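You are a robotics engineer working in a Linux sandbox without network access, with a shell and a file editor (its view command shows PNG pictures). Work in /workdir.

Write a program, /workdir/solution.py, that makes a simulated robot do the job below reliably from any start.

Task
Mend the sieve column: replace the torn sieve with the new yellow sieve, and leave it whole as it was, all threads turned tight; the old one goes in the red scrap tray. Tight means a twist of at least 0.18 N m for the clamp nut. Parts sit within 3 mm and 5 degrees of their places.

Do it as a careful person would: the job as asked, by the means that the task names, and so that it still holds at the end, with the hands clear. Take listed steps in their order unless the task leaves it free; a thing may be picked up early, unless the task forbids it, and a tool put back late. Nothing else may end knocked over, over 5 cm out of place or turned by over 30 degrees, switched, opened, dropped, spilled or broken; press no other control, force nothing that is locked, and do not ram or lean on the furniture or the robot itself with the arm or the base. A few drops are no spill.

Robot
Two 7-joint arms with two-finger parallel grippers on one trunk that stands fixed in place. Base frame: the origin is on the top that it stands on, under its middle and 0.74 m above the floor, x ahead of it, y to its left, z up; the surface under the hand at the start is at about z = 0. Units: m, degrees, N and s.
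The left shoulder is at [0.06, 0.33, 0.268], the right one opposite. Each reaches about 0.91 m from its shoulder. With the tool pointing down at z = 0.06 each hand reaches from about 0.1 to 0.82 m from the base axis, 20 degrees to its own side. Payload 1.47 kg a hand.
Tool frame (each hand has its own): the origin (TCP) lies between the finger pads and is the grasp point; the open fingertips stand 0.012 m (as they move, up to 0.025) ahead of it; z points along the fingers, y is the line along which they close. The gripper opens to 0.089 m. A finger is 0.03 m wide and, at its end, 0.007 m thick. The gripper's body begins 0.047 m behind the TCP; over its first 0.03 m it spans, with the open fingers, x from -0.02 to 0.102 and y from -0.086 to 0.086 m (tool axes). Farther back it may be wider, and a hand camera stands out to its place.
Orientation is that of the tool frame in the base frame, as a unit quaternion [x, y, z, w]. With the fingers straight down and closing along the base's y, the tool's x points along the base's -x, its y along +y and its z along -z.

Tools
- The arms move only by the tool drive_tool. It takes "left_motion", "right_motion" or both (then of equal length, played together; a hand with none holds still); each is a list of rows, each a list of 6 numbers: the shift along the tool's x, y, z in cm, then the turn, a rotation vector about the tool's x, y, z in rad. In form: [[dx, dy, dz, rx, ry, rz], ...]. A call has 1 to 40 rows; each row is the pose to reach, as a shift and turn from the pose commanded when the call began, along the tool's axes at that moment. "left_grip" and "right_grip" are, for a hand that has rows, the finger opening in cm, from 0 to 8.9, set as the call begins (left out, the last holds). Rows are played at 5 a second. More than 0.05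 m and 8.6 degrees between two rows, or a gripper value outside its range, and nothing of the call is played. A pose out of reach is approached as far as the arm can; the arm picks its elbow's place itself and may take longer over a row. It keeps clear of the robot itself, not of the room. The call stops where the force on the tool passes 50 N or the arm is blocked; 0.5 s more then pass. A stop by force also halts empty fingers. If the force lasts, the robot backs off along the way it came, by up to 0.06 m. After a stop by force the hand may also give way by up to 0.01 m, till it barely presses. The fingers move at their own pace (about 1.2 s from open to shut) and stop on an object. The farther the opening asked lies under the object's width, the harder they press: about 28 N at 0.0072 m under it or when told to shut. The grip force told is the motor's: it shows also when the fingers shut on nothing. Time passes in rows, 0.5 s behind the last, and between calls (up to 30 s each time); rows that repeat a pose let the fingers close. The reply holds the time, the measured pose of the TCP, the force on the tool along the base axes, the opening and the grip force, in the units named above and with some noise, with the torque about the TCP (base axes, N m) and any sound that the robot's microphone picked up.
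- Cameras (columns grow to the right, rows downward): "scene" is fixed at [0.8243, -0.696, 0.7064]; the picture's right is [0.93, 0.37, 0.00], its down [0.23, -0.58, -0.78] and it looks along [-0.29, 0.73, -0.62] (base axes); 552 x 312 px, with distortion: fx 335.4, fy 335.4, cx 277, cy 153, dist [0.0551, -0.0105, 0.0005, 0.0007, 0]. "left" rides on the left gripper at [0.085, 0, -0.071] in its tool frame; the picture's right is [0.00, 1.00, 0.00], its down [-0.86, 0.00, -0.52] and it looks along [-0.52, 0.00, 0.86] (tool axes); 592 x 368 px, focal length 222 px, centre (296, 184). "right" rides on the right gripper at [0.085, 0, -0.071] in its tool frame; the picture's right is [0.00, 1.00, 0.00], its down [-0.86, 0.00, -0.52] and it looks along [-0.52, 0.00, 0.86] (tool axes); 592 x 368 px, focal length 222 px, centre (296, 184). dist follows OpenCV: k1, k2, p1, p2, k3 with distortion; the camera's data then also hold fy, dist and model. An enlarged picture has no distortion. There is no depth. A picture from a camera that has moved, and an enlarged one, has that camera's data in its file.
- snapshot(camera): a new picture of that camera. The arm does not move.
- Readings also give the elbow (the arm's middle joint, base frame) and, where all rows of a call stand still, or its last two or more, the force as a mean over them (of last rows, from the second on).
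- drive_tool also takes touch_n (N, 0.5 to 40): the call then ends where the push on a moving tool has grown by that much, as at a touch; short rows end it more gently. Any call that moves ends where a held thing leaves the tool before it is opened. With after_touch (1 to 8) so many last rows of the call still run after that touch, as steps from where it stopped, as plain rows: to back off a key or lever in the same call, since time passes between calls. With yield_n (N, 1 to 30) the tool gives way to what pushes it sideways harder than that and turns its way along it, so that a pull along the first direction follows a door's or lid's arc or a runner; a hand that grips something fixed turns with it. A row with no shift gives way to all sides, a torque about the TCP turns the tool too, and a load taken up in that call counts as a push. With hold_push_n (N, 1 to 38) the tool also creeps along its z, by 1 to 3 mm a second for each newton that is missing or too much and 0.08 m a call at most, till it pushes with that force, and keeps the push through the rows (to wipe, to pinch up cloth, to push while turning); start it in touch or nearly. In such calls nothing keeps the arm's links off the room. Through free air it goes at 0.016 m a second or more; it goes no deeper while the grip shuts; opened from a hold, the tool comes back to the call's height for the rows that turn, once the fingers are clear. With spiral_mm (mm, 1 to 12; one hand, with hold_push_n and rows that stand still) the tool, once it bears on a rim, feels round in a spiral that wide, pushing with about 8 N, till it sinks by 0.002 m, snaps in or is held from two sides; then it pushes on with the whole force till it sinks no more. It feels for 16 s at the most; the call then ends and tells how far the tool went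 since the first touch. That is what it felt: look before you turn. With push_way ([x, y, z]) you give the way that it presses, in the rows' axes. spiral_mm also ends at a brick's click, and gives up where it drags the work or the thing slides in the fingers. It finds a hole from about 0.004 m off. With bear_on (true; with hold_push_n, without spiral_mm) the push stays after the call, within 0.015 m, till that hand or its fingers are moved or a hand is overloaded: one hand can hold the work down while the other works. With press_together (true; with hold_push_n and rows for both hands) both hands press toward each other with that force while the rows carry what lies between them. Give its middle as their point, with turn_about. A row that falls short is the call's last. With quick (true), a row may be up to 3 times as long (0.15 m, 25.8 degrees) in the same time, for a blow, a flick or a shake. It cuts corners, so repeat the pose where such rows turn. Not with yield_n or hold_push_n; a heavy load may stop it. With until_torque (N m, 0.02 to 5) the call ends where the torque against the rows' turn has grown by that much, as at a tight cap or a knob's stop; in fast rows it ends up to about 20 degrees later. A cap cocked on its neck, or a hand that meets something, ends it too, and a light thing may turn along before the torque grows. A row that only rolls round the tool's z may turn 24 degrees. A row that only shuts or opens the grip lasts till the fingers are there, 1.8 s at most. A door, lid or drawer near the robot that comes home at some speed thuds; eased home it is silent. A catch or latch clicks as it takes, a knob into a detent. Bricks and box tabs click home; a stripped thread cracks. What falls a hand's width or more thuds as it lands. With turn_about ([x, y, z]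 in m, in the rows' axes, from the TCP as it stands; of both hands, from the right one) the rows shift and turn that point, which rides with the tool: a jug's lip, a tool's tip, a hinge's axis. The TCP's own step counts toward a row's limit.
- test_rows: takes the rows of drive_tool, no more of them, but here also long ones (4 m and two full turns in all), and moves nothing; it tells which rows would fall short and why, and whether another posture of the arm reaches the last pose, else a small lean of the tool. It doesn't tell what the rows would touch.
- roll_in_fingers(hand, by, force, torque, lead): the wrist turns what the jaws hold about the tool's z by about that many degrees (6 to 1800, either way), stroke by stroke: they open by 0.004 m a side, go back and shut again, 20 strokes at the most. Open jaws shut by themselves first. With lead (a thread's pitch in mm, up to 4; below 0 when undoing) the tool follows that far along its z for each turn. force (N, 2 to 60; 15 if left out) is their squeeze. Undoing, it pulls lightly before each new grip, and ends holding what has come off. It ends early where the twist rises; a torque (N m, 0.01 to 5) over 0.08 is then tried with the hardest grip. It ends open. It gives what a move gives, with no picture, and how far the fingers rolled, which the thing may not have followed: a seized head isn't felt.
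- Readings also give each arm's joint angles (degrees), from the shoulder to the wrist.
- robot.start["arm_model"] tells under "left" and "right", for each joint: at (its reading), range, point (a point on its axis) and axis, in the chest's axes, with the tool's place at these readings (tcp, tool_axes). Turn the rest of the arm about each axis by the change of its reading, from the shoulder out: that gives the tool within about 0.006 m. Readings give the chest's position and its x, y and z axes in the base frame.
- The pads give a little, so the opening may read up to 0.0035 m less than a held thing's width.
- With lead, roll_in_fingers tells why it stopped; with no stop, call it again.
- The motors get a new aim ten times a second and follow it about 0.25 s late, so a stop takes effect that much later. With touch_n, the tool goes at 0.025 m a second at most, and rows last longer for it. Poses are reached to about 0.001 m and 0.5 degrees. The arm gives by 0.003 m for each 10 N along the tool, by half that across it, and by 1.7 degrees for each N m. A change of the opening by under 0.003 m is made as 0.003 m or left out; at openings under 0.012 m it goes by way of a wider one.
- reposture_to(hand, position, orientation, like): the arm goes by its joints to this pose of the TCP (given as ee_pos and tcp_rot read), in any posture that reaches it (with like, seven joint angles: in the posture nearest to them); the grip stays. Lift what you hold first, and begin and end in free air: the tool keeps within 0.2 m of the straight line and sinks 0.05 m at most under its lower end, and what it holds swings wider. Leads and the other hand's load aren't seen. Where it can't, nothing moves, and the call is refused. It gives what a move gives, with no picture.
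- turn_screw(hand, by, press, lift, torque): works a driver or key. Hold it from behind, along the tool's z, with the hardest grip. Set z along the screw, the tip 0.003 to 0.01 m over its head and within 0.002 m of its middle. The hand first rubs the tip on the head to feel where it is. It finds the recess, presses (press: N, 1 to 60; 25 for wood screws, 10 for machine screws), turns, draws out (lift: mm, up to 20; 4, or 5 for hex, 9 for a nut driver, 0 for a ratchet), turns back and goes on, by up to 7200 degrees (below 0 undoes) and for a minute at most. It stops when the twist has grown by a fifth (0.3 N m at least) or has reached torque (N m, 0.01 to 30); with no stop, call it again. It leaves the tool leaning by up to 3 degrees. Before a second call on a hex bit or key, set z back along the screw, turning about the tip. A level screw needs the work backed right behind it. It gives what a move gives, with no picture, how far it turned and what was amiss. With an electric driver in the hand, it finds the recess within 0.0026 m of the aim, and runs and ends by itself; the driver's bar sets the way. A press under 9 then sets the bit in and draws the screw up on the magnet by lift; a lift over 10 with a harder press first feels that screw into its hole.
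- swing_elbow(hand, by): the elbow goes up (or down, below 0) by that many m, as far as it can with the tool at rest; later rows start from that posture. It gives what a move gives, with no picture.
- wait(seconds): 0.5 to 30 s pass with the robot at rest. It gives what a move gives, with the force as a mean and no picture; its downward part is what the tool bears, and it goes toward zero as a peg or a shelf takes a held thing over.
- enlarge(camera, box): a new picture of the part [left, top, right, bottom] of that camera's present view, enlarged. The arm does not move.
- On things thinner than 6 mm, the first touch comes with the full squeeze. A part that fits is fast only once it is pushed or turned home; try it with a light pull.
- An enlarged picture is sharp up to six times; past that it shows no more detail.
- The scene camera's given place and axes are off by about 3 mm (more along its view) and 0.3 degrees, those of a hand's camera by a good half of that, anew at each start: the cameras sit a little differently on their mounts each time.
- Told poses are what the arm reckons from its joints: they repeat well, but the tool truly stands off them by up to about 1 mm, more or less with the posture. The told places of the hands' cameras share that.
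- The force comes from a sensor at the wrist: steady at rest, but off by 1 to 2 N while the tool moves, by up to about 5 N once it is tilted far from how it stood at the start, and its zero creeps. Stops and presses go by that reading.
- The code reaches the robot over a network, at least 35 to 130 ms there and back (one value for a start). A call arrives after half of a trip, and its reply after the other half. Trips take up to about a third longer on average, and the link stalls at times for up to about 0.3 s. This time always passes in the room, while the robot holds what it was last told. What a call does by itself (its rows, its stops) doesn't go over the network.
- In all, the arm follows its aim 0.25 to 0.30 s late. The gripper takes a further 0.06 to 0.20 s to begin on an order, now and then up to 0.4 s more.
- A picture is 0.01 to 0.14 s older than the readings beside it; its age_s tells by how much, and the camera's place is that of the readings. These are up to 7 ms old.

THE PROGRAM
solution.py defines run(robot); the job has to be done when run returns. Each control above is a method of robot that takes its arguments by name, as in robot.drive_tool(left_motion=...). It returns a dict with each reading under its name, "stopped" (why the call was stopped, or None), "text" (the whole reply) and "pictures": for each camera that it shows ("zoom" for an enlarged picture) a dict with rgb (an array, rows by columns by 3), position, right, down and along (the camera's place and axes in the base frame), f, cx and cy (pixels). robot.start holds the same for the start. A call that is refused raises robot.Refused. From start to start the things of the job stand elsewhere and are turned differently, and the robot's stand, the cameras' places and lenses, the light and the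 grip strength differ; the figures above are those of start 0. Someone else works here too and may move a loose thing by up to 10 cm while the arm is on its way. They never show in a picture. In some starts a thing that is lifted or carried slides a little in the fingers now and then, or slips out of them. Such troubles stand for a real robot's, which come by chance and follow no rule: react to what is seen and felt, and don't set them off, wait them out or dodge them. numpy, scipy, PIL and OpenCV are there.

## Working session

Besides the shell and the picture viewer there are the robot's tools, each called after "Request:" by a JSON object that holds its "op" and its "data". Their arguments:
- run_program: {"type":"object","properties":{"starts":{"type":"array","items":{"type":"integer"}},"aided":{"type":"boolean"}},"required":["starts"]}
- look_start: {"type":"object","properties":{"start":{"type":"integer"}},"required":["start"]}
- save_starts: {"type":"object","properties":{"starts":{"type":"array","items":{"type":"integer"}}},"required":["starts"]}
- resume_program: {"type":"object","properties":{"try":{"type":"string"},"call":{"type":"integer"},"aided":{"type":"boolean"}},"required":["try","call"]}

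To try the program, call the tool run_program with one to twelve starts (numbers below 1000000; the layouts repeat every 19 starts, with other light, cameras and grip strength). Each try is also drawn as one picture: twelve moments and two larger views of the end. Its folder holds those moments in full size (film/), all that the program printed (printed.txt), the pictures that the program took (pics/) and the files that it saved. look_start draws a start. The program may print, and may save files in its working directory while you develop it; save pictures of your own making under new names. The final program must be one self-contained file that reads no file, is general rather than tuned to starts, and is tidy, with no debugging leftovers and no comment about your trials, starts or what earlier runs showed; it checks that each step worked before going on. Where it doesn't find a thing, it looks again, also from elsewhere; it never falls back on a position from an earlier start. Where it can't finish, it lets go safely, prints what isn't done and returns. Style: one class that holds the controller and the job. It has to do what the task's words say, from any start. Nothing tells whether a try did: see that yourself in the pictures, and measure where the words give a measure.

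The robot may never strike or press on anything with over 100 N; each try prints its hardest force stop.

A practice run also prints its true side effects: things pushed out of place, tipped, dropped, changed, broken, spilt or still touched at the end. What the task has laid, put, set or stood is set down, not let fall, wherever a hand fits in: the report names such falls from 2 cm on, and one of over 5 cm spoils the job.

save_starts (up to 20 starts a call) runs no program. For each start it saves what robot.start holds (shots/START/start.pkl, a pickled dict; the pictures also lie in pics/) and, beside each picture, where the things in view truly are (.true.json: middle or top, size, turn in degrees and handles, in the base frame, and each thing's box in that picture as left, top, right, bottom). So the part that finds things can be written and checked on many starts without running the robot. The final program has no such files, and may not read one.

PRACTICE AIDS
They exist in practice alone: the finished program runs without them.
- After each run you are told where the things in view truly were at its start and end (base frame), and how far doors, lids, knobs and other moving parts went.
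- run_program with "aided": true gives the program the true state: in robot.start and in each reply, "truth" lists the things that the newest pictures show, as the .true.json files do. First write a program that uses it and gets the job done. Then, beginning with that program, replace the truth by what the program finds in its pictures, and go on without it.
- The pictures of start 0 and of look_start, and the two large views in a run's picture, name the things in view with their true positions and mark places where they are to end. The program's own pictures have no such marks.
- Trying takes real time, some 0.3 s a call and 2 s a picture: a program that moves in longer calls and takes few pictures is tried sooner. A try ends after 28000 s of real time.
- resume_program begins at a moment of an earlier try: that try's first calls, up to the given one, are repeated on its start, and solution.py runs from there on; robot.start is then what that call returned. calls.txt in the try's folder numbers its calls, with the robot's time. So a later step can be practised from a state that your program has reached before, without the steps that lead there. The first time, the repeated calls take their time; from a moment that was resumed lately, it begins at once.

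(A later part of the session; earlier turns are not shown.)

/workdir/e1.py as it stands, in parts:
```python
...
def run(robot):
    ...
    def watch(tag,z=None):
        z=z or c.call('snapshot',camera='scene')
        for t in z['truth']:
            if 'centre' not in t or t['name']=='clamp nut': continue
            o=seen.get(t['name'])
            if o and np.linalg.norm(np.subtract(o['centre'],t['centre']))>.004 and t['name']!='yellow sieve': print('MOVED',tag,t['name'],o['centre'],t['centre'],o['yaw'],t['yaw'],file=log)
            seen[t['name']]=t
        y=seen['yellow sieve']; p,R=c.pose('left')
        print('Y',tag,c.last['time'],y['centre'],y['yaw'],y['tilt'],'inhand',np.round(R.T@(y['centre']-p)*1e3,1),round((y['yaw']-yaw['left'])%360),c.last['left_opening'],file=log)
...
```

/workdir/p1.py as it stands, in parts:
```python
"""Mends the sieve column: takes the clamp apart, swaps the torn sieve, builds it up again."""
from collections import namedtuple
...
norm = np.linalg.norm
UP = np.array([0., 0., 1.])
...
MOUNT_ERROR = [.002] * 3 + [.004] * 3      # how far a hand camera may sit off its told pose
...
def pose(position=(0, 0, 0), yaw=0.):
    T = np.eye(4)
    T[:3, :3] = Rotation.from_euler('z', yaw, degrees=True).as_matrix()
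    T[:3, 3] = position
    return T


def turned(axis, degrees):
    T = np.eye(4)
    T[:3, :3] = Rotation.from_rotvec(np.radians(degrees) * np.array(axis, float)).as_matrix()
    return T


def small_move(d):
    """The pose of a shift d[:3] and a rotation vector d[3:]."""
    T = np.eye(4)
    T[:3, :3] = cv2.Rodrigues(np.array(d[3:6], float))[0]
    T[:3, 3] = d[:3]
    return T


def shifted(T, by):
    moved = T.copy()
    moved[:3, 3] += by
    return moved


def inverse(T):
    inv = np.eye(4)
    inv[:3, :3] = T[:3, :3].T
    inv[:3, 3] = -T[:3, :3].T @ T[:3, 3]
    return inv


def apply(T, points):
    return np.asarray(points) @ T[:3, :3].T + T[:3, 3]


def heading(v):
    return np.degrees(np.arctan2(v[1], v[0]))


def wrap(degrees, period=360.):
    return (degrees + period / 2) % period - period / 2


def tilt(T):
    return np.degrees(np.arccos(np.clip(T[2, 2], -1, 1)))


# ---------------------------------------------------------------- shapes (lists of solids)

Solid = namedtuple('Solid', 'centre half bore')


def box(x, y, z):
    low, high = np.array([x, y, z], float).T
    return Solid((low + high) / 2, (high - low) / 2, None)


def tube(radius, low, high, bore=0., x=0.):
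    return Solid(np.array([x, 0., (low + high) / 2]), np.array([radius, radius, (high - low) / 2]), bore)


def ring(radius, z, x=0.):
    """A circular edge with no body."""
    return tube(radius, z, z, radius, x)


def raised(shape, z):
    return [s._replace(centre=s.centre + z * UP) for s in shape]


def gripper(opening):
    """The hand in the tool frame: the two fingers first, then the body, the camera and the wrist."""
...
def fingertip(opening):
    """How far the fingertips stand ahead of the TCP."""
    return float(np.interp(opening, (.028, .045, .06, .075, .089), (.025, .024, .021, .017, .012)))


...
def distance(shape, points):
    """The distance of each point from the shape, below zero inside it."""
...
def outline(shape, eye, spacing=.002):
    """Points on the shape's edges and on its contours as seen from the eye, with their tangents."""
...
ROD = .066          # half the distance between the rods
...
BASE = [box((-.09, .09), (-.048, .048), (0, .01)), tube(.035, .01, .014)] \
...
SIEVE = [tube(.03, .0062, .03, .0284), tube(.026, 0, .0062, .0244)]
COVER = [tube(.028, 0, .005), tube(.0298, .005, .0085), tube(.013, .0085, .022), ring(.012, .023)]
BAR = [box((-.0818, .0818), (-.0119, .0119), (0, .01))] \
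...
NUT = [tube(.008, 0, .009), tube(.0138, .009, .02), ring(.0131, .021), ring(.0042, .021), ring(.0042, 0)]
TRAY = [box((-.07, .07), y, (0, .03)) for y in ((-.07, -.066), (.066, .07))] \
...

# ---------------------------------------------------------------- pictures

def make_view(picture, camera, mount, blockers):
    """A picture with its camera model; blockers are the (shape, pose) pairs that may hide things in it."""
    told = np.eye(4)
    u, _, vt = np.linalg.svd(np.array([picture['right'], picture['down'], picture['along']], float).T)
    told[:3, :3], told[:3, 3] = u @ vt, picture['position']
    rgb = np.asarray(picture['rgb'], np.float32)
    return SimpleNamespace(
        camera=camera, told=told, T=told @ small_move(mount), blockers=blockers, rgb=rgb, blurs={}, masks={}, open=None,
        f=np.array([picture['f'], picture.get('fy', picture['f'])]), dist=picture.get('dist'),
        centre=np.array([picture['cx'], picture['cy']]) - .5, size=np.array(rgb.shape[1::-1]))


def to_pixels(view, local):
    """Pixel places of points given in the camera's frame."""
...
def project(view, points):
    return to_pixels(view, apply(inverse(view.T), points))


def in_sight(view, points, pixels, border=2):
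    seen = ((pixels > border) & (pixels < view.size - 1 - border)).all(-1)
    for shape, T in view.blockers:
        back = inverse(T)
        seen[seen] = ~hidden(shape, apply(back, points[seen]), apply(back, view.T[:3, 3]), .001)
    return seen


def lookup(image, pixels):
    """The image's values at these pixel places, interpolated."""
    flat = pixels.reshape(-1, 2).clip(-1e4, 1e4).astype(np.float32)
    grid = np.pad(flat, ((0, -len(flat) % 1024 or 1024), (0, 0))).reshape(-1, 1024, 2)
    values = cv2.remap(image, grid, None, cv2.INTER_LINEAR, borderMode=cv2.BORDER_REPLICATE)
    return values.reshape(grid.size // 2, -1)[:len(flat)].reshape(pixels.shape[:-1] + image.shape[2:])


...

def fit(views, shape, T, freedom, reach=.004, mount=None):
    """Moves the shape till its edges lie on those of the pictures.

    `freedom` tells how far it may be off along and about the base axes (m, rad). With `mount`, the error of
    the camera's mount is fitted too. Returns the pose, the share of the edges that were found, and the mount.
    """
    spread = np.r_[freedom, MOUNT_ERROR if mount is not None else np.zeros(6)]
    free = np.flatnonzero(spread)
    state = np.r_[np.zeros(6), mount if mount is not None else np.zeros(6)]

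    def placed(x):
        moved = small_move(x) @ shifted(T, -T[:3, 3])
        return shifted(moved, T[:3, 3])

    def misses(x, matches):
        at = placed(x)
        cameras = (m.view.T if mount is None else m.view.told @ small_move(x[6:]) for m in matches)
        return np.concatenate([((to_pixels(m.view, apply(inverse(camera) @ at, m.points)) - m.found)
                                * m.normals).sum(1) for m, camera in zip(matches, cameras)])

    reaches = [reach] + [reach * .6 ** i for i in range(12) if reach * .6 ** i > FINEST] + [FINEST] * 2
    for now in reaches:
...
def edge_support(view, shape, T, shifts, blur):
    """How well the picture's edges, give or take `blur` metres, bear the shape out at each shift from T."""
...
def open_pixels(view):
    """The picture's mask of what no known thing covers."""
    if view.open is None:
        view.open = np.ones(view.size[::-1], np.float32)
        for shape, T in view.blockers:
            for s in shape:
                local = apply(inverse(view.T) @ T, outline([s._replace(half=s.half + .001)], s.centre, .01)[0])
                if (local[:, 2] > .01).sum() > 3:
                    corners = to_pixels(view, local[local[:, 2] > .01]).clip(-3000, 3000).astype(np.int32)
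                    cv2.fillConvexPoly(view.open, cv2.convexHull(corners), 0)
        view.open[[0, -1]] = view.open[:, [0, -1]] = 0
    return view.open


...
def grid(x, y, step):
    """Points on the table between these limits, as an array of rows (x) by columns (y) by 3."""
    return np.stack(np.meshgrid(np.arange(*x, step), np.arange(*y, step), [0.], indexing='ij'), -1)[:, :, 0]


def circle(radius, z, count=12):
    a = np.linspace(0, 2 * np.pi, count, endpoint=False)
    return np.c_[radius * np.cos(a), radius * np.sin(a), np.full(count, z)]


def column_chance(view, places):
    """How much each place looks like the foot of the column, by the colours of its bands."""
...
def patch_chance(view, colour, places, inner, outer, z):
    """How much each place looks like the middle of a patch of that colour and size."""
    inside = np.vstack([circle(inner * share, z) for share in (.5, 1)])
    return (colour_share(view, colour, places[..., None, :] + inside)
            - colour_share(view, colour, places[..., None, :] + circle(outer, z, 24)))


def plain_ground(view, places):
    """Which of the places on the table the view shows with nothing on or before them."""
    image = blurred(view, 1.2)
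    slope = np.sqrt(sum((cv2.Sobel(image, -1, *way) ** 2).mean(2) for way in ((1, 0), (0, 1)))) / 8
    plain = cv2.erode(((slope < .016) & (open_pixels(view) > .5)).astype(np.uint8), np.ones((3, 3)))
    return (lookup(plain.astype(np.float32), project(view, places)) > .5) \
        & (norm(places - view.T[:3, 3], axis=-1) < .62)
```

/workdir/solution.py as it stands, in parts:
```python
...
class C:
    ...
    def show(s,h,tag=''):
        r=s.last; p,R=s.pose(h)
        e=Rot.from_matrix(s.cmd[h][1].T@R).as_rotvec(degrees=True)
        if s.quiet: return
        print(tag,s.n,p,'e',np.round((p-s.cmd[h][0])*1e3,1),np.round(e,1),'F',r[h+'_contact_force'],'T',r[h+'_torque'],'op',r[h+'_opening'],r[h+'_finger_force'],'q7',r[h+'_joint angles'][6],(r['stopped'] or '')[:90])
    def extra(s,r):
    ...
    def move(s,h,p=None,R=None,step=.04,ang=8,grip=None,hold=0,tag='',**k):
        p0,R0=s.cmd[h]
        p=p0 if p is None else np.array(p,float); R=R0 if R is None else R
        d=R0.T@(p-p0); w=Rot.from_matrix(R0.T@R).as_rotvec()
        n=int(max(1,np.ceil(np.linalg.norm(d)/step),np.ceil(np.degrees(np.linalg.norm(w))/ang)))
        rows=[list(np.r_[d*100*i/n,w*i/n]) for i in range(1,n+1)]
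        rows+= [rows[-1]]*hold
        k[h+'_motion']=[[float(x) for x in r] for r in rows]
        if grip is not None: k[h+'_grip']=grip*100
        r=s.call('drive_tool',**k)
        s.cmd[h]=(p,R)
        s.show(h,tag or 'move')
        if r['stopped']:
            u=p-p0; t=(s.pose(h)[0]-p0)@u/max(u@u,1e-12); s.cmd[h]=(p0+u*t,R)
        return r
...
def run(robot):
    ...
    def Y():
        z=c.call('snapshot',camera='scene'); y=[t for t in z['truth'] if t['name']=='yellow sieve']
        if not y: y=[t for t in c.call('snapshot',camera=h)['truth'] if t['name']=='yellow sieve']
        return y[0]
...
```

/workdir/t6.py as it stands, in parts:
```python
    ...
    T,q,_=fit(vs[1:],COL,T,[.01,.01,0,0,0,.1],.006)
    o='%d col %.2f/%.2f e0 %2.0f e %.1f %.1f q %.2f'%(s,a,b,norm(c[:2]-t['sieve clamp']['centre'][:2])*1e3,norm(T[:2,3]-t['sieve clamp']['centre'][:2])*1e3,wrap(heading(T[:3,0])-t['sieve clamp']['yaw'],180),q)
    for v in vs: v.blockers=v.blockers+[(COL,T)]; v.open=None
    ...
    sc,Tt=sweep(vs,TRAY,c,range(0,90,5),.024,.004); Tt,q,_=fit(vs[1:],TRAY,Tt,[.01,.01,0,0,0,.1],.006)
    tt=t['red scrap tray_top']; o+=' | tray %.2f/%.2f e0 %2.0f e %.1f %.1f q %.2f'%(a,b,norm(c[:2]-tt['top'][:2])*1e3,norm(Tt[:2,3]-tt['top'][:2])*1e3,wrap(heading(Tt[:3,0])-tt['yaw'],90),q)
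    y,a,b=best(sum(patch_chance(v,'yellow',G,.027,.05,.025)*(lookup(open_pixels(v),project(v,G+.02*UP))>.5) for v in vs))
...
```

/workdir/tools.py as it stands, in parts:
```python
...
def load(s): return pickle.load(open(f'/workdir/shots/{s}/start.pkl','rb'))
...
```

View /workdir/v/m1.png

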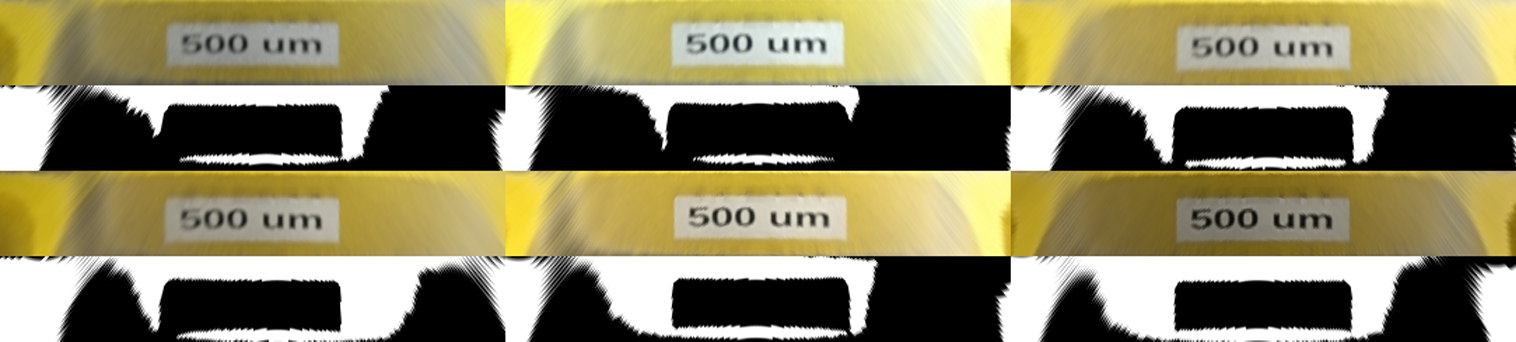

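```bash
cd /workdir && python - <<'EOF'
s=open('/workdir/p1.py').read()
s=s.replace('''def fit(views, shape, T, freedom, reach=.004, mount=None):
    """Moves the shape till its edges lie on those of the pictures.

    `freedom` tells how far it may be off along and about the base axes (m, rad). With `mount`, the error of
    the camera's mount is fitted too. Returns the pose, the share of the edges that were found, and the mount.
    """
    spread = np.r_[freedom, MOUNT_ERROR if mount is not None else np.zeros(6)]
    free = np.flatnonzero(spread)
    state = np.r_[np.zeros(6), mount if mount is not None else np.zeros(6)]

    def placed(x):
        moved = small_move(x) @ shifted(T, -T[:3, 3])
        return shifted(moved, T[:3, 3])
''','''def fit(views, shape, T, freedom, reach=.004, mount=None, pivot=None):
    """Moves the shape till its edges lie on those of the pictures.

    `freedom` tells how far it may be off along and about the axes of `pivot` (m, rad), by default the base
    axes at the shape. With `mount`, the error of the camera's mount is fitted too. Returns the pose, the share
    of the edges that were found, and the mount.
    """
    spread = np.r_[freedom, MOUNT_ERROR if mount is not None else np.zeros(6)]
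    free = np.flatnonzero(spread)
    state = np.r_[np.zeros(6), mount if mount is not None else np.zeros(6)]
    pivot = pose(T[:3, 3]) if pivot is None else pivot

    def placed(x):
        return pivot @ small_move(x) @ inverse(pivot) @ T
''')
s=s.replace('''def tilt(T):
    return np.degrees(np.arccos(np.clip(T[2, 2], -1, 1)))
''','''def tilt(T):
    return np.degrees(np.arccos(np.clip(T[2, 2], -1, 1)))


def angle_between(A, B):
    return np.degrees(np.arccos(np.clip((np.trace(A[:3, :3].T @ B[:3, :3]) - 1) / 2, -1, 1)))


def swing(a, b):
    """The rotation vector of the shortest turn from direction a to direction b."""
    axis = np.cross(a, b)
    return axis / (norm(axis) + 1e-12) * np.arctan2(norm(axis), a @ b)


def levelled(T, up=UP):
    """The pose turned the shortest way till its z points up."""
    return shifted(small_move(np.r_[0, 0, 0, swing(T[:3, 2], up)]) @ shifted(T, -T[:3, 3]), T[:3, 3])


def pointing_down(position, yaw, lean=(0, 0, 0)):
    """A tool pose whose camera looks toward `yaw`, leaned by a rotation vector."""
    return shifted(small_move(np.r_[0, 0, 0, lean]) @ pose(yaw=yaw) @ np.diag([-1., 1, -1, 1]), position)


def tool_yaw(T):
    return heading(-levelled(T, -UP)[:3, 0])
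''')
s=s.replace('''def plain_ground(view, places):''','''def label_votes(view, T):
    """For each degree round a sieve's wall: above zero where the view shows the label, below where it shows paint."""
    eye = apply(inverse(T), view.T[:3, 3])
    wall = apply(T, np.stack([circle(.0301, z, 360) for z in (.027, .0125, .0145, .0195, .0215)]))
    pixels = project(view, wall)
    rgb = lookup(cv2.GaussianBlur(view.rgb, (0, 0), 1), pixels)
    paint = 1 - rgb.min(-1) / (rgb.max(-1) + 5)
    seen = in_sight(view, wall, pixels).all(0) & (np.abs(wrap(np.arange(360) - heading(eye))) < 48)
    return seen * (paint[0] > .25) * (np.clip(1 - paint[1:].mean(0) / paint[0], .2, .8) - .5) / .3


def plain_ground(view, places):''')
s=s.replace('''    return (lookup(plain.astype(np.float32), project(view, places)) > .5) \\
        & (norm(places - view.T[:3, 3], axis=-1) < .62)
''','''    seen = (lookup(plain.astype(np.float32), project(view, places)) > .5) & (norm(places - view.T[:3, 3], axis=-1) < .62)
    return ndimage.binary_erosion(seen, iterations=2)
''')
s=s.replace('''def raised(shape, z):
    return [s._replace(centre=s.centre + z * UP) for s in shape]
''','''def moved(shape, by):
    return [s._replace(centre=s.centre + by) for s in shape]


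def skin(shape, spacing=.006):
    """Points all over the shape, for clearance checks."""
    return np.vstack([outline([s], s.centre + (1, 0, 0), spacing)[0] for s in shape])
''')
s=s.replace("outline([s._replace(half=s.half + .001)], s.centre, .01)[0])","skin([s._replace(half=s.half + .001)], .01))")
open('/workdir/p1.py','w').write(s)
EOF
cat > p2.py <<'EOF'


# ---------------------------------------------------------------- the robot and the job

SHOULDERS = {'left': np.array([.06, .33, .268]), 'right': np.array([.06, -.33, .268])}
REST = {'left': np.array([.33, .42, .34]), 'right': np.array([.33, -.42, .34])}
WINDING = (30, 330)     # the tool's yaw against the arm's bearing, as far as the wrist turns
PITCH = .00125          # of the rods' thread
THREAD = .0084          # how far a nut rises till it is free
TORQUE = .45            # the twist that the nuts are tightened with
CELL = .004
TABLE = grid((.1, .8), (-.64, .64), CELL)


def make_thing(name, shape, T=None, **more):
    return SimpleNamespace(name=name, shape=shape, skin=skin(shape), T=T, lost=T is None, **more)


def make_part(name, kind, seat, shape=None, colour=None):
    """A loose part. It is gripped `width` wide, with the fingertips `tip` above its foot; on its way down to
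    its `seat` (in the clamp's frame) it meets the clamp `entry` above it and comes to rest `rest` above it."""
    own, width, tip, entry, rest = {'nut': (NUT, .0276, .003, .014, .008),
                                    'bar': (BAR, .0238, .002, .024, 0),
                                    'cover': (COVER, .026, .0105, .005, 0),
                                    'sieve': (SIEVE, .06, .0085, .006, 0)}[kind]
    return make_thing(name, shape or own, kind=kind, width=width, tip=tip, entry=entry, rest=rest, colour=colour,
                      seat=pose(seat), seated=False, screwed=kind == 'nut', label_known=False)


class SieveJob:
    """Drives the robot, one hand at a time, and keeps track of where the things are.

    A step that doesn't go as it should raises RuntimeError; the hand then lets go, looks again and retries.
    """

    def __init__(self, robot):
        self.robot = robot
        self.reading = robot.start
        self.hand = 'left'
        self.aims = {hand: self.tool(hand) for hand in SHOULDERS}
        self.lenses = {hand: make_view(robot.start['pictures'][hand], hand, np.zeros(6), []) for hand in SHOULDERS}
        self.cameras = {hand: inverse(self.aims[hand]) @ lens.told for hand, lens in self.lenses.items()}
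        self.mounts = {}
        self.load = self.hold = None
        self.table = np.zeros(TABLE.shape[:2], bool)
        self.ground = self.table.copy()
        self.tall_distance = np.ones(self.table.shape, np.float32)

        self.clamp = make_thing('clamp', BASE)
        self.tray = make_thing('scrap tray', TRAY)
        self.nuts = [make_part('clamp nut', 'nut', (x, 0, .169)) for x in (-ROD, ROD)]
        self.bar = make_part('clamp bar', 'bar', (0, 0, .159))
        self.red = make_part('red sieve', 'sieve', (0, 0, .11), SIEVE + moved(COVER, .025 * UP), 'red')
        self.torn = make_part('torn sieve', 'sieve', (0, 0, .086), colour='yellow')
        self.new = make_part('yellow sieve', 'sieve', (0, 0, .086), colour='yellow')
        self.parts = [self.new, self.torn, self.red, self.bar] + self.nuts

    # ------------------------------------------------------------ readings and calls

    def call(self, control, **arguments):
        try:
            self.reading = getattr(self.robot, control)(**arguments)
        except self.robot.Refused as refusal:
            raise RuntimeError(f'{control} was refused: {refusal}')
        if self.load:
            self.load.T = self.tool() @ self.hold
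        return self.reading['stopped'] or ''

    def tool(self, hand=None):
        hand = hand or self.hand
        T = pose(self.reading[f'{hand}_ee_pos'])
        T[:3, :3] = Rotation.from_quat(self.reading[f'{hand}_tcp_rot']).as_matrix()
        return T

    def opening(self, hand=None):
        return self.reading[f'{hand or self.hand}_opening']

    @property
    def aim(self):
        """The pose that the working hand was last told."""
        return self.aims[self.hand]

    @aim.setter
    def aim(self, T):
        self.aims[self.hand] = T

    def things(self, *but):
        return [t for t in [self.clamp, self.tray] + self.parts if not t.lost and not any(t is b for b in but)]

    # ------------------------------------------------------------ reach and clearance

    def bearing(self, position, hand=None):
        return heading(position - SHOULDERS[hand or self.hand])

    def winding(self, T):
        return (tool_yaw(T) - self.bearing(T[:3, 3])) % 360

    def reach_left(self, T, hand=None):
        """How much farther the arm could stretch at this tool pose."""
        arm = T[:3, 3] - .247 * T[:3, 2] - SHOULDERS[hand or self.hand]
        along = arm @ T[:3, 2]
        return .645 - np.hypot(along, norm(arm - along * T[:3, 2]) - .076)

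    def reachable(self, T):
        return self.reach_left(T) > 0 and WINDING[0] <= self.winding(T) <= WINDING[1]

    def spare_reach(self, hand, *positions):
        return min(self.reach_left(pointing_down(p, 0), hand) for p in positions)

    def clearance(self, poses, opening, but=None, hold=None):
        """The least gap between the hand at these poses, with `but` held at `hold`, and the other things."""
        shape = gripper(opening)
        points = skin(shape, .009)
        if hold is not None:
            points = np.vstack([points, apply(hold, but.skin)])
        world = np.vstack([apply(T, points) for T in poses])
        if world[:, 2].min() < -.001:
            return -.1
        low = world[world[:, 2] < .28]
        gap = .006 + .2 * lookup(self.tall_distance, (low[:, 1::-1] - TABLE[0, 0, 1::-1]) / CELL).min(initial=1)
        for thing in self.things(but):
            local = apply(inverse(thing.T), world)
            near = local[((local > thing.skin.min(0) - .03) & (local < thing.skin.max(0) + .03)).all(1)]
            gap = min(gap, distance(thing.shape, near).min(initial=1))
            outer = apply(thing.T, thing.skin)
            seen = np.vstack([apply(inverse(T), outer) for T in poses])
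            gap = min(gap, distance(shape, seen[(seen[:, 2] < .05) & (np.abs(seen[:, :2]) < .13).all(1)]).min(initial=1))
        return gap

    @staticmethod
    def cheapest(options, gap_of, least=.001):
        """Of (cost, option) pairs, the option that is best once a narrow gap is added to its cost."""
        best, best_cost = None, np.inf
        for cost, option in sorted(options, key=lambda pair: pair[0])[:400]:
            if cost >= best_cost:
                break
            gap = gap_of(option)
            cost += 60 * max(0, .012 - gap)
            if gap > least and cost < best_cost:
                best, best_cost = option, cost
        return best

    # ------------------------------------------------------------ moving

    def line(self, start, goal, step=.04):
        """Tool poses from start to goal; the wrist takes the way round that it has room for."""
        windings = self.winding(start), self.winding(goal)
        turn = windings[1] - windings[0] + wrap(self.bearing(goal[:3, 3]) - self.bearing(start[:3, 3]))
        if abs(wrap(turn)) < 10:
            turn = wrap(turn)
        first, last = (np.r_[T[:3, 3], swing(-UP, T[:3, 2])] for T in (start, goal))
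        angle = np.hypot(turn, np.degrees(norm(last[3:] - first[3:])))
        count = int(max(norm(last[:3] - first[:3]) / step, angle / 8)) + 1
        yaw = tool_yaw(start)
        return [pointing_down((first + share * (last - first))[:3], yaw + share * turn,
                              (first + share * (last - first))[3:]) for share in np.arange(1, count + 1) / count]

    def rows(self, path):
        rows, turn = [], np.zeros(3)
        for T in path:
            step = inverse(self.aim) @ T
            vector = Rotation.from_matrix(step[:3, :3]).as_rotvec()
            turn = vector * (1 - 2 * np.pi / norm(vector)) if norm(vector - turn) > np.pi else vector
            rows.append(np.r_[100 * step[:3, 3], turn].round(6).tolist())
        return {f'{self.hand}_motion': rows}

    def drive(self, path, grip=None, **options):
        """Plays the poses. Returns whether a touch or a twist that was asked for ended the move."""
        if grip is not None:
            options[f'{self.hand}_grip'] = 100 * grip
        for first in range(0, len(path), 40):
            stretch = path[first:first + 40]
            stopped = self.call('drive_tool', **self.rows(stretch), **options)
            if not stopped:
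                self.aim = stretch[-1]
            elif "row's line" in stopped:
                way = stretch[-1][:3, 3] - self.aim[:3, 3]
                self.aim = shifted(self.aim, way * (way @ (self.tool() - self.aim)[:3, 3]) / (way @ way + 1e-12))
                return True
            else:
                self.aim = self.tool()
                if 'torque grew' in stopped:
                    return True
                if 'left the tool' in stopped and self.load:
                    self.lose_load()
                raise RuntimeError(stopped)
        return False

    def glide(self, goal, step=.02, touch=None):
        """Moves straight; with `touch`, only till the push has grown by so much."""
        return self.drive(self.line(self.aim, goal, step), **({'touch_n': touch} if touch else {}))

    def roll(self, degrees, advance=0., grip=None, **options):
        """Sets the fingers, then turns about the tool's z and advances along it."""
        count = int(abs(degrees) / 23.9) + 1
        path = [self.aim @ pose(advance * share * UP, degrees * share) for share in np.arange(1, count + 1) / count]
        return self.drive([self.aim] * (5 if grip is not None else 0) + path, grip, **options)

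    def set_fingers(self, opening):
        self.drive([self.aim] * 5, opening)

    def travel(self, goal, opening=None):
        """Goes up, across and down to the goal, no higher than the things on the way ask for."""
        step = .025 if self.load else .04
        width = max(self.opening(), opening or 0)

        def route(height):
            corners = [shifted(T, (height - T[2, 3]) * UP) for T in (self.aim, goal)]
            legs = zip([self.aim] + corners, corners + [goal])
            return [self.line(a, b, step) if np.abs(a - b).max() > 1e-6 else [] for a, b in legs], corners

        def gap_of(height):
            corners = route(height)[1]
            across = corners[:1] + self.line(*corners, .01)
            if min(self.reach_left(T) for T in across) < -.012:
                return -1
            return self.clearance(across, width, self.load, self.hold)

        lowest = max(self.aim[2, 3], goal[2, 3])
        height = self.cheapest([(rise, lowest + rise) for rise in np.arange(0, .38 - min(lowest, .37), .02)], gap_of, -.02)
        if height is None:
            raise RuntimeError('there is no clear way for the hand')
        self.drive(sum(route(height)[0], []) + [goal], opening)
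        for _ in range(2):
            if norm((self.tool() - goal)[:3, 3]) < .0018 and angle_between(self.tool(), goal) < .7:
                return
            self.aim = self.tool()
            self.drive(self.line(self.aim, goal) + [goal])
        if norm((self.tool() - goal)[:3, 3]) > .006:
            raise RuntimeError('the hand fell short of its goal')

    def withdraw(self):
        side = 1 if self.hand == 'left' else -1
        if norm(self.aim[:3, 3] - REST[self.hand]) > .01:
            winding = np.clip(self.winding(self.aim), 180 - side * 60 - 80, 180 - side * 60 + 80)
            self.travel(pointing_down(REST[self.hand], self.bearing(REST[self.hand]) + winding))

    def use(self, hand):
        if hand != self.hand:
            self.withdraw()
            self.hand = hand

    # ------------------------------------------------------------ looking

    def view_of(self, picture, camera):
        hands = [(gripper(self.opening(hand))[:7 if hand == camera else None], self.tool(hand)) for hand in SHOULDERS]
        return make_view(picture, camera, self.mounts.get(camera, np.zeros(6)), hands)

    def snapshot(self, camera=None):
        camera = camera or self.hand
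        return self.view_of(self.robot.snapshot(camera=camera)['pictures'][camera], camera)

    def close_ups(self, points, radius):
        """Enlarged pictures by the working hand of those of the points that it has in view."""
        lens, views = self.lenses[self.hand], []
        for local in apply(inverse(self.tool() @ self.cameras[self.hand]), points):
            centre = to_pixels(lens, local)
            if local[2] < .02 or (centre < 0).any() or (centre > lens.size).any():
                continue
            half = np.clip(radius * lens.f[0] * norm(local) / local[2] ** 2, 31, lens.size[1] / 2) * lens.size / lens.size[1]
            centre = centre.clip(half, lens.size - half)
            box_ = np.r_[centre - half, centre + half].round().astype(int).tolist()
            views.append(self.view_of(self.robot.enlarge(camera=self.hand, box=box_)['pictures']['zoom'], self.hand))
        return views

    def past(self, views, *seen):
        """The views, knowing that all things but these may stand in the way."""
        others = [(thing.shape, thing.T) for thing in self.things(*seen)]
        return [SimpleNamespace(**{**vars(view), 'blockers': view.blockers + others, 'open': None}) for view in views]

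    def pictures_of(self, part):
        if part.kind == 'bar':
            return [self.snapshot()] + self.close_ups(apply(part.T, [(-ROD, 0, .01), (ROD, 0, .01)]), .022)
        low, high = part.skin.min(0), part.skin.max(0)
        return self.close_ups(apply(part.T, [(low + high) / 2]), .012 + high[0])

    def pictures_of_clamp(self):
        return [self.snapshot()] + self.close_ups(apply(self.clamp.T, [(-ROD, 0, .175), (ROD, 0, .175)]), .022)

    def hover_over(self, position, yaws=None, but=None):
        """Brings the camera over a point, with the fingers clear of everything."""
        yaws = tool_yaw(self.aim) + np.arange(0, 360, 15) if yaws is None else yaws
        poses = [pointing_down(position + rise * UP, yaw) for yaw in yaws for rise in (.04, .06, .09, .13, .18, .24)]
        options = [(abs(self.winding(T) - self.winding(self.aim)) / 500 + T[2, 3] + abs(T[2, 3] - self.aim[2, 3]) / 2, T)
                   for T in poses if self.reachable(T)]
        goal = self.cheapest(options, lambda T: self.clearance([T], self.opening(), but))
        if goal is None:
            raise RuntimeError('the camera finds no place to look from')
        self.travel(goal)

    # ------------------------------------------------------------ finding the things

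    def place_clamp(self, T):
        for part in self.parts:
            if part.seated:
                part.T = T @ inverse(self.clamp.T) @ part.T
        self.clamp.T, self.clamp.lost = T, False

    def assembly(self):
        """The clamp with what sits on it: as one shape, and as a list of things."""
        seated = [part for part in self.parts if part.seated]
        shapes = [moved(part.shape, (inverse(self.clamp.T) @ part.T)[:3, 3]) for part in seated]
        return sum(shapes, BASE), [self.clamp] + seated

    @staticmethod
    def best_turn(views, shape, position, yaws, radius):
        """The pose near a position at which the pictures' edges bear the shape out best."""
        shifts = grid((-radius, radius + 1e-6), (-radius, radius + 1e-6), .004).reshape(-1, 3)
        support = np.array([sum(edge_support(view, shape, pose(position, yaw), shifts, .004) for view in views)
                            for yaw in yaws])
        yaw, shift = np.unravel_index(support.argmax(), support.shape)
        return pose(position + shifts[shift], yaws[yaw])

    @staticmethod
    def likeliest(chance, least):
        return TABLE.reshape(-1, 3)[chance.argmax()] if chance.max() > least else None

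    def find_clamp(self, views):
        place = self.likeliest(sum(column_chance(view, TABLE) for view in views), .3)
        if place is None:
            return False
        shape, members = self.assembly()
        views = self.past(views, *members)
        T = self.best_turn(views, shape, place, heading(self.clamp.T[:3, 0]) + np.arange(-90, 90, 4), .012)
        T, quality, _ = fit([v for v in views if v.camera != 'scene'], shape, T, [.01, .01, 0, 0, 0, .1], .006)
        if quality > .35:
            self.place_clamp(T)
        return quality > .35

    def find_tray(self, views):
        views = self.past(views, self.tray)
        place = self.likeliest(sum(patch_chance(view, 'red', TABLE, .055, .11, .02) for view in views), .6)
        if place is None:
            return False
        T = self.best_turn(views, TRAY, place, np.arange(0, 90, 5), .024)
        self.tray.T, self.tray.lost = fit(views, TRAY, T, [.01, .01, 0, 0, 0, .1], .006)[0], False
        return True

    def find_new_sieve(self, views):
        place = self.likeliest(sum(patch_chance(view, 'yellow', TABLE, .027, .05, .025)
                                   * (lookup(open_pixels(view), project(view, TABLE + .02 * UP)) > .5)
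                                   for view in self.past(views, self.new)), .4)
        if place is not None:
            self.new.T, self.new.lost = pose(place + .004 * UP), False
        return place is not None

    def map_ground(self, views):
        """Marks the bare table round the clamp, all level ground, and what stands between that and the robot."""
        flat = TABLE.reshape(-1, 3)
        gaps = {thing.name: distance(thing.shape, apply(inverse(thing.T), flat + .008 * UP)).reshape(self.table.shape)
                for thing in (self.clamp, self.tray, self.new)}
        for view in self.past(views):
            patches = ndimage.label(plain_ground(view, TABLE))[0]
            for known, seeds in ((self.table, gaps[self.clamp.name] < .04), (self.ground, gaps[self.new.name] < .05)):
                votes = np.bincount(patches[seeds | known], minlength=patches.max() + 1)
                known |= (patches > 0) & (votes[patches] > 60)
        self.ground |= self.table | (np.minimum(gaps[self.clamp.name], gaps[self.new.name]) < .03) \
            | (gaps[self.tray.name] < .03) | (norm(TABLE - self.tray.T[:3, 3], axis=-1) < .07)
        before_ground = np.logical_or.accumulate(self.ground[::-1])[::-1]
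        tall = ndimage.binary_opening(before_ground & ~self.ground, iterations=7)
        self.tall_distance = (CELL * (ndimage.distance_transform_edt(~tall) - ndimage.distance_transform_edt(tall))
                              ).astype(np.float32)

    def survey(self):
        """Finds the column, the tray and the new sieve, and maps the table."""
        self.clamp.T = pose(yaw=90)
        for part in self.parts[1:]:
            part.T, part.seated, part.label_known = self.clamp.T @ part.seat, True, True
        views = [self.view_of(picture, camera) for camera, picture in self.robot.start['pictures'].items()]
        for stations in ([(.47, .24, 40), (.5, .16, 200)], [(.55, .1, 100), (.45, .4, 280)]):
            for self.hand, side in (('right', -1), ('left', 1)):
                for x, y, winding in stations:
                    position = np.array([x, side * y, .32])
                    self.travel(pointing_down(position, self.bearing(position) + side * winding), .06)
                    views.append(self.snapshot())
                self.withdraw()
            views.append(self.snapshot('scene'))
            if self.find_clamp(views):
                for part in self.parts[1:]:
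                    part.lost = False
                if self.find_tray(views) and self.find_new_sieve(views):
                    self.map_ground([view for view in views if view.camera != 'scene'])
                    return
        raise RuntimeError('the column, the tray or the new sieve is not to be seen')

    def calibrate(self):
        """Looks at the clamp from both sides, which tells how the hand's camera really sits."""
        for _ in range(2):
            shape, members = self.assembly()
            top = self.clamp.T[:3, 3] + .2 * UP
            sides = [heading(self.clamp.T[:3, 0]) + side for side in (90, -90)]
            ahead = abs(wrap(sides[0] - self.bearing(top), 180))
            sides = [yaw + max(0, WINDING[0] + 5 - ahead) * np.sign(wrap(sides[0] - self.bearing(top), 180)) for yaw in sides]
            views = []
            for yaw in sorted(sides, key=lambda yaw: abs((yaw - self.bearing(top)) % 360 - self.winding(self.aim))):
                self.hover_over(top, [yaw])
                views += self.pictures_of_clamp()
            views = self.past(views, *members)
            T, quality, mount = fit(views, shape, self.clamp.T, [.01, .01, 0, 0, 0, .05], .008, np.zeros(6))
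            if quality > .55:
                if not self.mounts:
                    T = self.facing_front(views, T)
                self.mounts[self.hand] = mount
                self.place_clamp(T)
                return
            self.find_clamp([self.snapshot(), self.snapshot('scene')])
        raise RuntimeError('the clamp is not where it seemed to be')

    @staticmethod
    def facing_front(views, T):
        """The clamp's pose turned so that the sieves' labels face its -y."""
        votes = sum(label_votes(view, T @ pose(z * UP)) for view in views for z in (.038, .062, .11))
        return T if votes[250:290].sum() >= votes[70:110].sum() else T @ pose(yaw=180)

    def measure_clamp(self):
        for _ in range(2):
            views = self.pictures_of_clamp()
            T, quality, _ = fit(self.past(views, self.clamp), BASE, self.clamp.T, [.004, .004, 0, 0, 0, .03])
            if quality > .5:
                self.place_clamp(T)
                return
            if not self.find_clamp([views[0], self.snapshot('scene')]):
                break
        raise RuntimeError('the clamp is not where it was')

    def measure(self, part, reach=.006):
        """Fits the part's pose to new pictures. Returns whether it is there."""
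        views = self.past(self.pictures_of(part), part)
        spin = .1 if part.kind == 'bar' or tilt(part.T) > 5 else 0
        T, quality, _ = fit(views, part.shape, part.T, [.01, .01, .004, .05, .05, spin], reach)
        if quality < .5:
            return False
        if tilt(T) < 3.5:
            T = fit(views, part.shape, levelled(T), [.002, .002, .002, 0, 0, spin], .001)[0]
        part.T, part.lost = T, False
        self.judge_seat(part)
        return True

    def judge_seat(self, part):
        local = inverse(self.clamp.T @ part.seat) @ part.T
        part.seated = bool(norm(local[:2, 3]) < .003 and -.002 < local[2, 3] < part.rest + .0025 and tilt(local) < 4
                           and (part.kind != 'bar' or abs(wrap(heading(local[:3, 0]), 180)) < 2))

    def measure_hold(self):
        """Sees how the load sits in the fingers."""
        part = self.load
        views = self.past(self.pictures_of(part), part)
        T, quality, _ = fit(views, part.shape, part.T, [.003, .0005, .004, .005, .05, .005], .005, pivot=self.tool())
        if quality < .45:
            T, quality = max((fit(views, part.shape, self.tool() @ pose(sunk * UP) @ turned((0, 1, 0), pitch) @ self.hold,
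                                  [.004, .0005, .005, .01, .15, .01], .005, pivot=self.tool())[:2]
                              for sunk in (0, .006, .012, .018) for pitch in (-24, -12, 0, 12, 24)), key=lambda r: r[1])
        if quality < .4:
            if self.opening() < .004:
                self.lose_load()
            raise RuntimeError(f'the {part.name} does not sit in the fingers as it should')
        part.T, self.hold = T, inverse(self.tool()) @ T

    def read_label(self, part):
        """Turns the sieve's pose so that its label faces -y."""
        votes = np.zeros(360)
        window = np.abs(wrap(np.arange(360) - np.arange(360)[:, None])) <= 31
        top = part.T[:3, 3] + part.skin[:, 2].max() * UP
        facing = heading(part.T[:3, 1]) if part.label_known else tool_yaw(self.aim)
        for turn in (0, 120, 240, 60, 180, 300):
            for _ in range(2):
                self.hover_over(top, [self.nearest_yaw(top, facing + turn)])
                if not self.measure(part):
                    raise RuntimeError(f'the {part.name} has moved')
                votes += label_votes(self.past(self.pictures_of(part), part)[0], part.T)
                label = (window @ votes).argmax()
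                if (window @ votes)[label] > 40:
                    part.T, part.label_known = part.T @ pose(yaw=label + 90), True
                    return
                if (window @ votes)[label] < 8:
                    break
                facing, turn = heading(part.T[:3, 0]) + label + 180, 0
        part.label_known = True

    def nearest_yaw(self, position, yaw):
        """The yaw nearest to this one that the wrist can take there."""
        bearing = self.bearing(position)
        return bearing + np.clip((yaw - bearing) % 360, WINDING[0] + 1, WINDING[1] - 1)

    def locate(self, part):
        """Looks at the part where it should be, and searches for it if it isn't there."""
        if not part.lost:
            top = apply(part.T, part.skin)[:, 2].max() * UP + part.T[:3, 3] * (1, 1, 0)
            if norm((self.aim[:3, 3] - top)[:2]) > .015 or not .02 < self.aim[2, 3] - top[2] < .14:
                self.hover_over(top)
            if part.seated:
                self.measure_clamp()
            if self.measure(part):
                return
        part.lost, part.seated, part.label_known = True, False, False
        self.search(part)

    def search(self, part):
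        raise RuntimeError(f'the {part.name} is not to be found')

    # ------------------------------------------------------------ planning

    def grasps(self, part):
        """Tool poses that hold an upright part."""
        position = apply(part.T, (part.tip + fingertip(part.width)) * UP)
        if part.kind == 'bar':
            yaws = heading(part.T[:3, 0]) + np.array([0, 180])
        else:
            yaws = heading(self.clamp.T[:3, 0]) + np.arange(0, 360, 15) - heading(part.T[:3, 0]) * 0
        return [pointing_down(position, yaw) for yaw in yaws]

    def free_spots(self, part, near, hands):
        """Poses for the part on the bare table, in reach of these hands, the best first."""
        bare = self.table.copy()
        for thing in self.things(part):
            corners = (apply(thing.T, thing.skin)[:, 1::-1] - TABLE[0, 0, 1::-1]) / CELL
            bare &= cv2.fillConvexPoly(np.ones(bare.shape, np.uint8), cv2.convexHull(corners.astype(np.int32)), 0) > 0
        room = (CELL * ndimage.distance_transform_edt(bare)).astype(np.float32)
        places = TABLE[::3, ::3][room[::3, ::3] > .02]
        places = places[[min(self.spare_reach(hand, p + .12 * UP) for hand in hands) > .02 for p in places]]
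        radius, spots = part.skin[:, 1].max(), []
        for yaw in range(0, 180, 15) if part.kind == 'bar' else [0]:
            spine = apply(pose(yaw=yaw), np.outer(np.linspace(-1, 1, 9), (part.skin[:, 0].max() - radius, 0, 0)))
            gaps = lookup(room, ((places[:, None] + spine)[..., 1::-1] - TABLE[0, 0, 1::-1]) / CELL).min(1) - radius
            tall = lookup(self.tall_distance, (places[:, 1::-1] - TABLE[0, 0, 1::-1]) / CELL)
            costs = norm((places - near)[:, :2], axis=1) + 5 * (.04 - gaps).clip(0) + 2 * (.1 - tall).clip(0)
            spots += [(cost, pose(place, yaw)) for cost, place, gap in zip(costs, places, gaps) if gap > .008]
        chosen = []
        for _, T in sorted(spots, key=lambda pair: pair[0]):
            if all(norm((T - other)[:3, 3]) > .03 for other in chosen):
                chosen.append(T)
            if len(chosen) == 4:
                break
        return chosen

    def spins(self, part, T):
        """The poses at T that do equally well for the part."""
        return [T @ pose(yaw=yaw) for yaw in range(0, 360, 180 if part.kind == 'bar' else 15)]

    def plan(self, part, goals):
        """Chooses a grasp and one of the goals, the earlier the better, so that the hand has room at both."""
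        options, gaps = [], {}
        for index, grasp in enumerate(self.grasps(part)):
            if not self.reachable(grasp):
                continue
            for rank, goal in goals:
                there = goal @ inverse(part.T) @ grasp
                if self.reachable(there):
                    turns = abs(self.winding(grasp) - self.winding(self.aim)) + 2 * abs(self.winding(there) - self.winding(grasp))
                    options.append((.05 * rank + turns / 1500, (index, grasp, there, goal)))

        def gap_at(T):
            key = T.round(4).tobytes()
            if key not in gaps:
                gaps[key] = self.clearance([shifted(T, rise * UP) for rise in (0, .02, .05)], part.width + .018, part)
            return gaps[key]

        choice = self.cheapest(options, lambda option: min(gap_at(option[1]), gap_at(option[2])), 0)
        if choice is None:
            raise RuntimeError(f'the hand has no room to move the {part.name}')
        return choice[1], choice[3]

    # ------------------------------------------------------------ handling

    def lose_load(self):
        self.load.lost, self.load.seated, self.load.label_known = True, False, False
        self.load = self.hold = None

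    def take(self, part, grasp):
        """Grips the part, after a last look from close by, and lifts it clear of its place."""
        self.travel(shifted(grasp, .045 * UP), part.width + .018)
        hold = inverse(grasp) @ part.T
        if not self.measure(part):
            raise RuntimeError(f'the {part.name} has moved')
        grasp = part.T @ inverse(hold)
        self.glide(shifted(grasp, .04 * UP))
        if self.glide(grasp, .005, touch=5):
            raise RuntimeError(f'the fingers met something at the {part.name}')
        self.set_fingers(0)
        if abs(self.opening() - part.width) > .005:
            raise RuntimeError(f'the fingers did not close on the {part.name}')
        hold = inverse(self.tool()) @ part.T
        hold[1, 3] = (inverse(grasp) @ part.T)[1, 3]
        self.load, self.hold = part, hold
        rise = part.entry + .006 - (part.T[2, 3] - part.seat[2, 3]) if part.seated else .012
        if self.glide(shifted(self.aim, rise * UP), .002, touch=5):
            self.glide(grasp)
            self.load = self.hold = None
            part.screwed = part.kind == 'nut'
            raise RuntimeError(f'the {part.name} does not come free')
        part.seated = False
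        self.measure_hold()

    def carry(self, goal, above):
        self.travel(shifted(goal @ inverse(self.hold), above * UP))
        self.measure_hold()

    def lower(self, goal, touch):
        """Lowers the load toward the goal till it touches. Returns how high above the goal it then is."""
        self.glide(shifted(goal @ inverse(self.hold), -.004 * UP), .0015, touch)
        return self.load.T[2, 3] - goal[2, 3]

    def release(self):
        part, self.load, self.hold = self.load, None, None
        self.set_fingers(self.opening() + .018)
        self.glide(shifted(self.aim, .045 * UP))
        self.judge_seat(part)

    def set_down(self, goal):
        self.carry(goal, .025)
        self.glide(shifted(goal @ inverse(self.hold), .01 * UP))
        if self.lower(goal, 3) > .0105:
            self.glide(shifted(self.aim, .02 * UP))
            self.table &= norm(TABLE - goal[:3, 3] * (1, 1, 0), axis=-1) > .04
            raise RuntimeError(f'something is in the way of the {self.load.name}')
        self.release()

    def insert(self, goal):
        """Sets the load into its seat; where it catches on the edge, it tries a little to each side."""
        part = self.load
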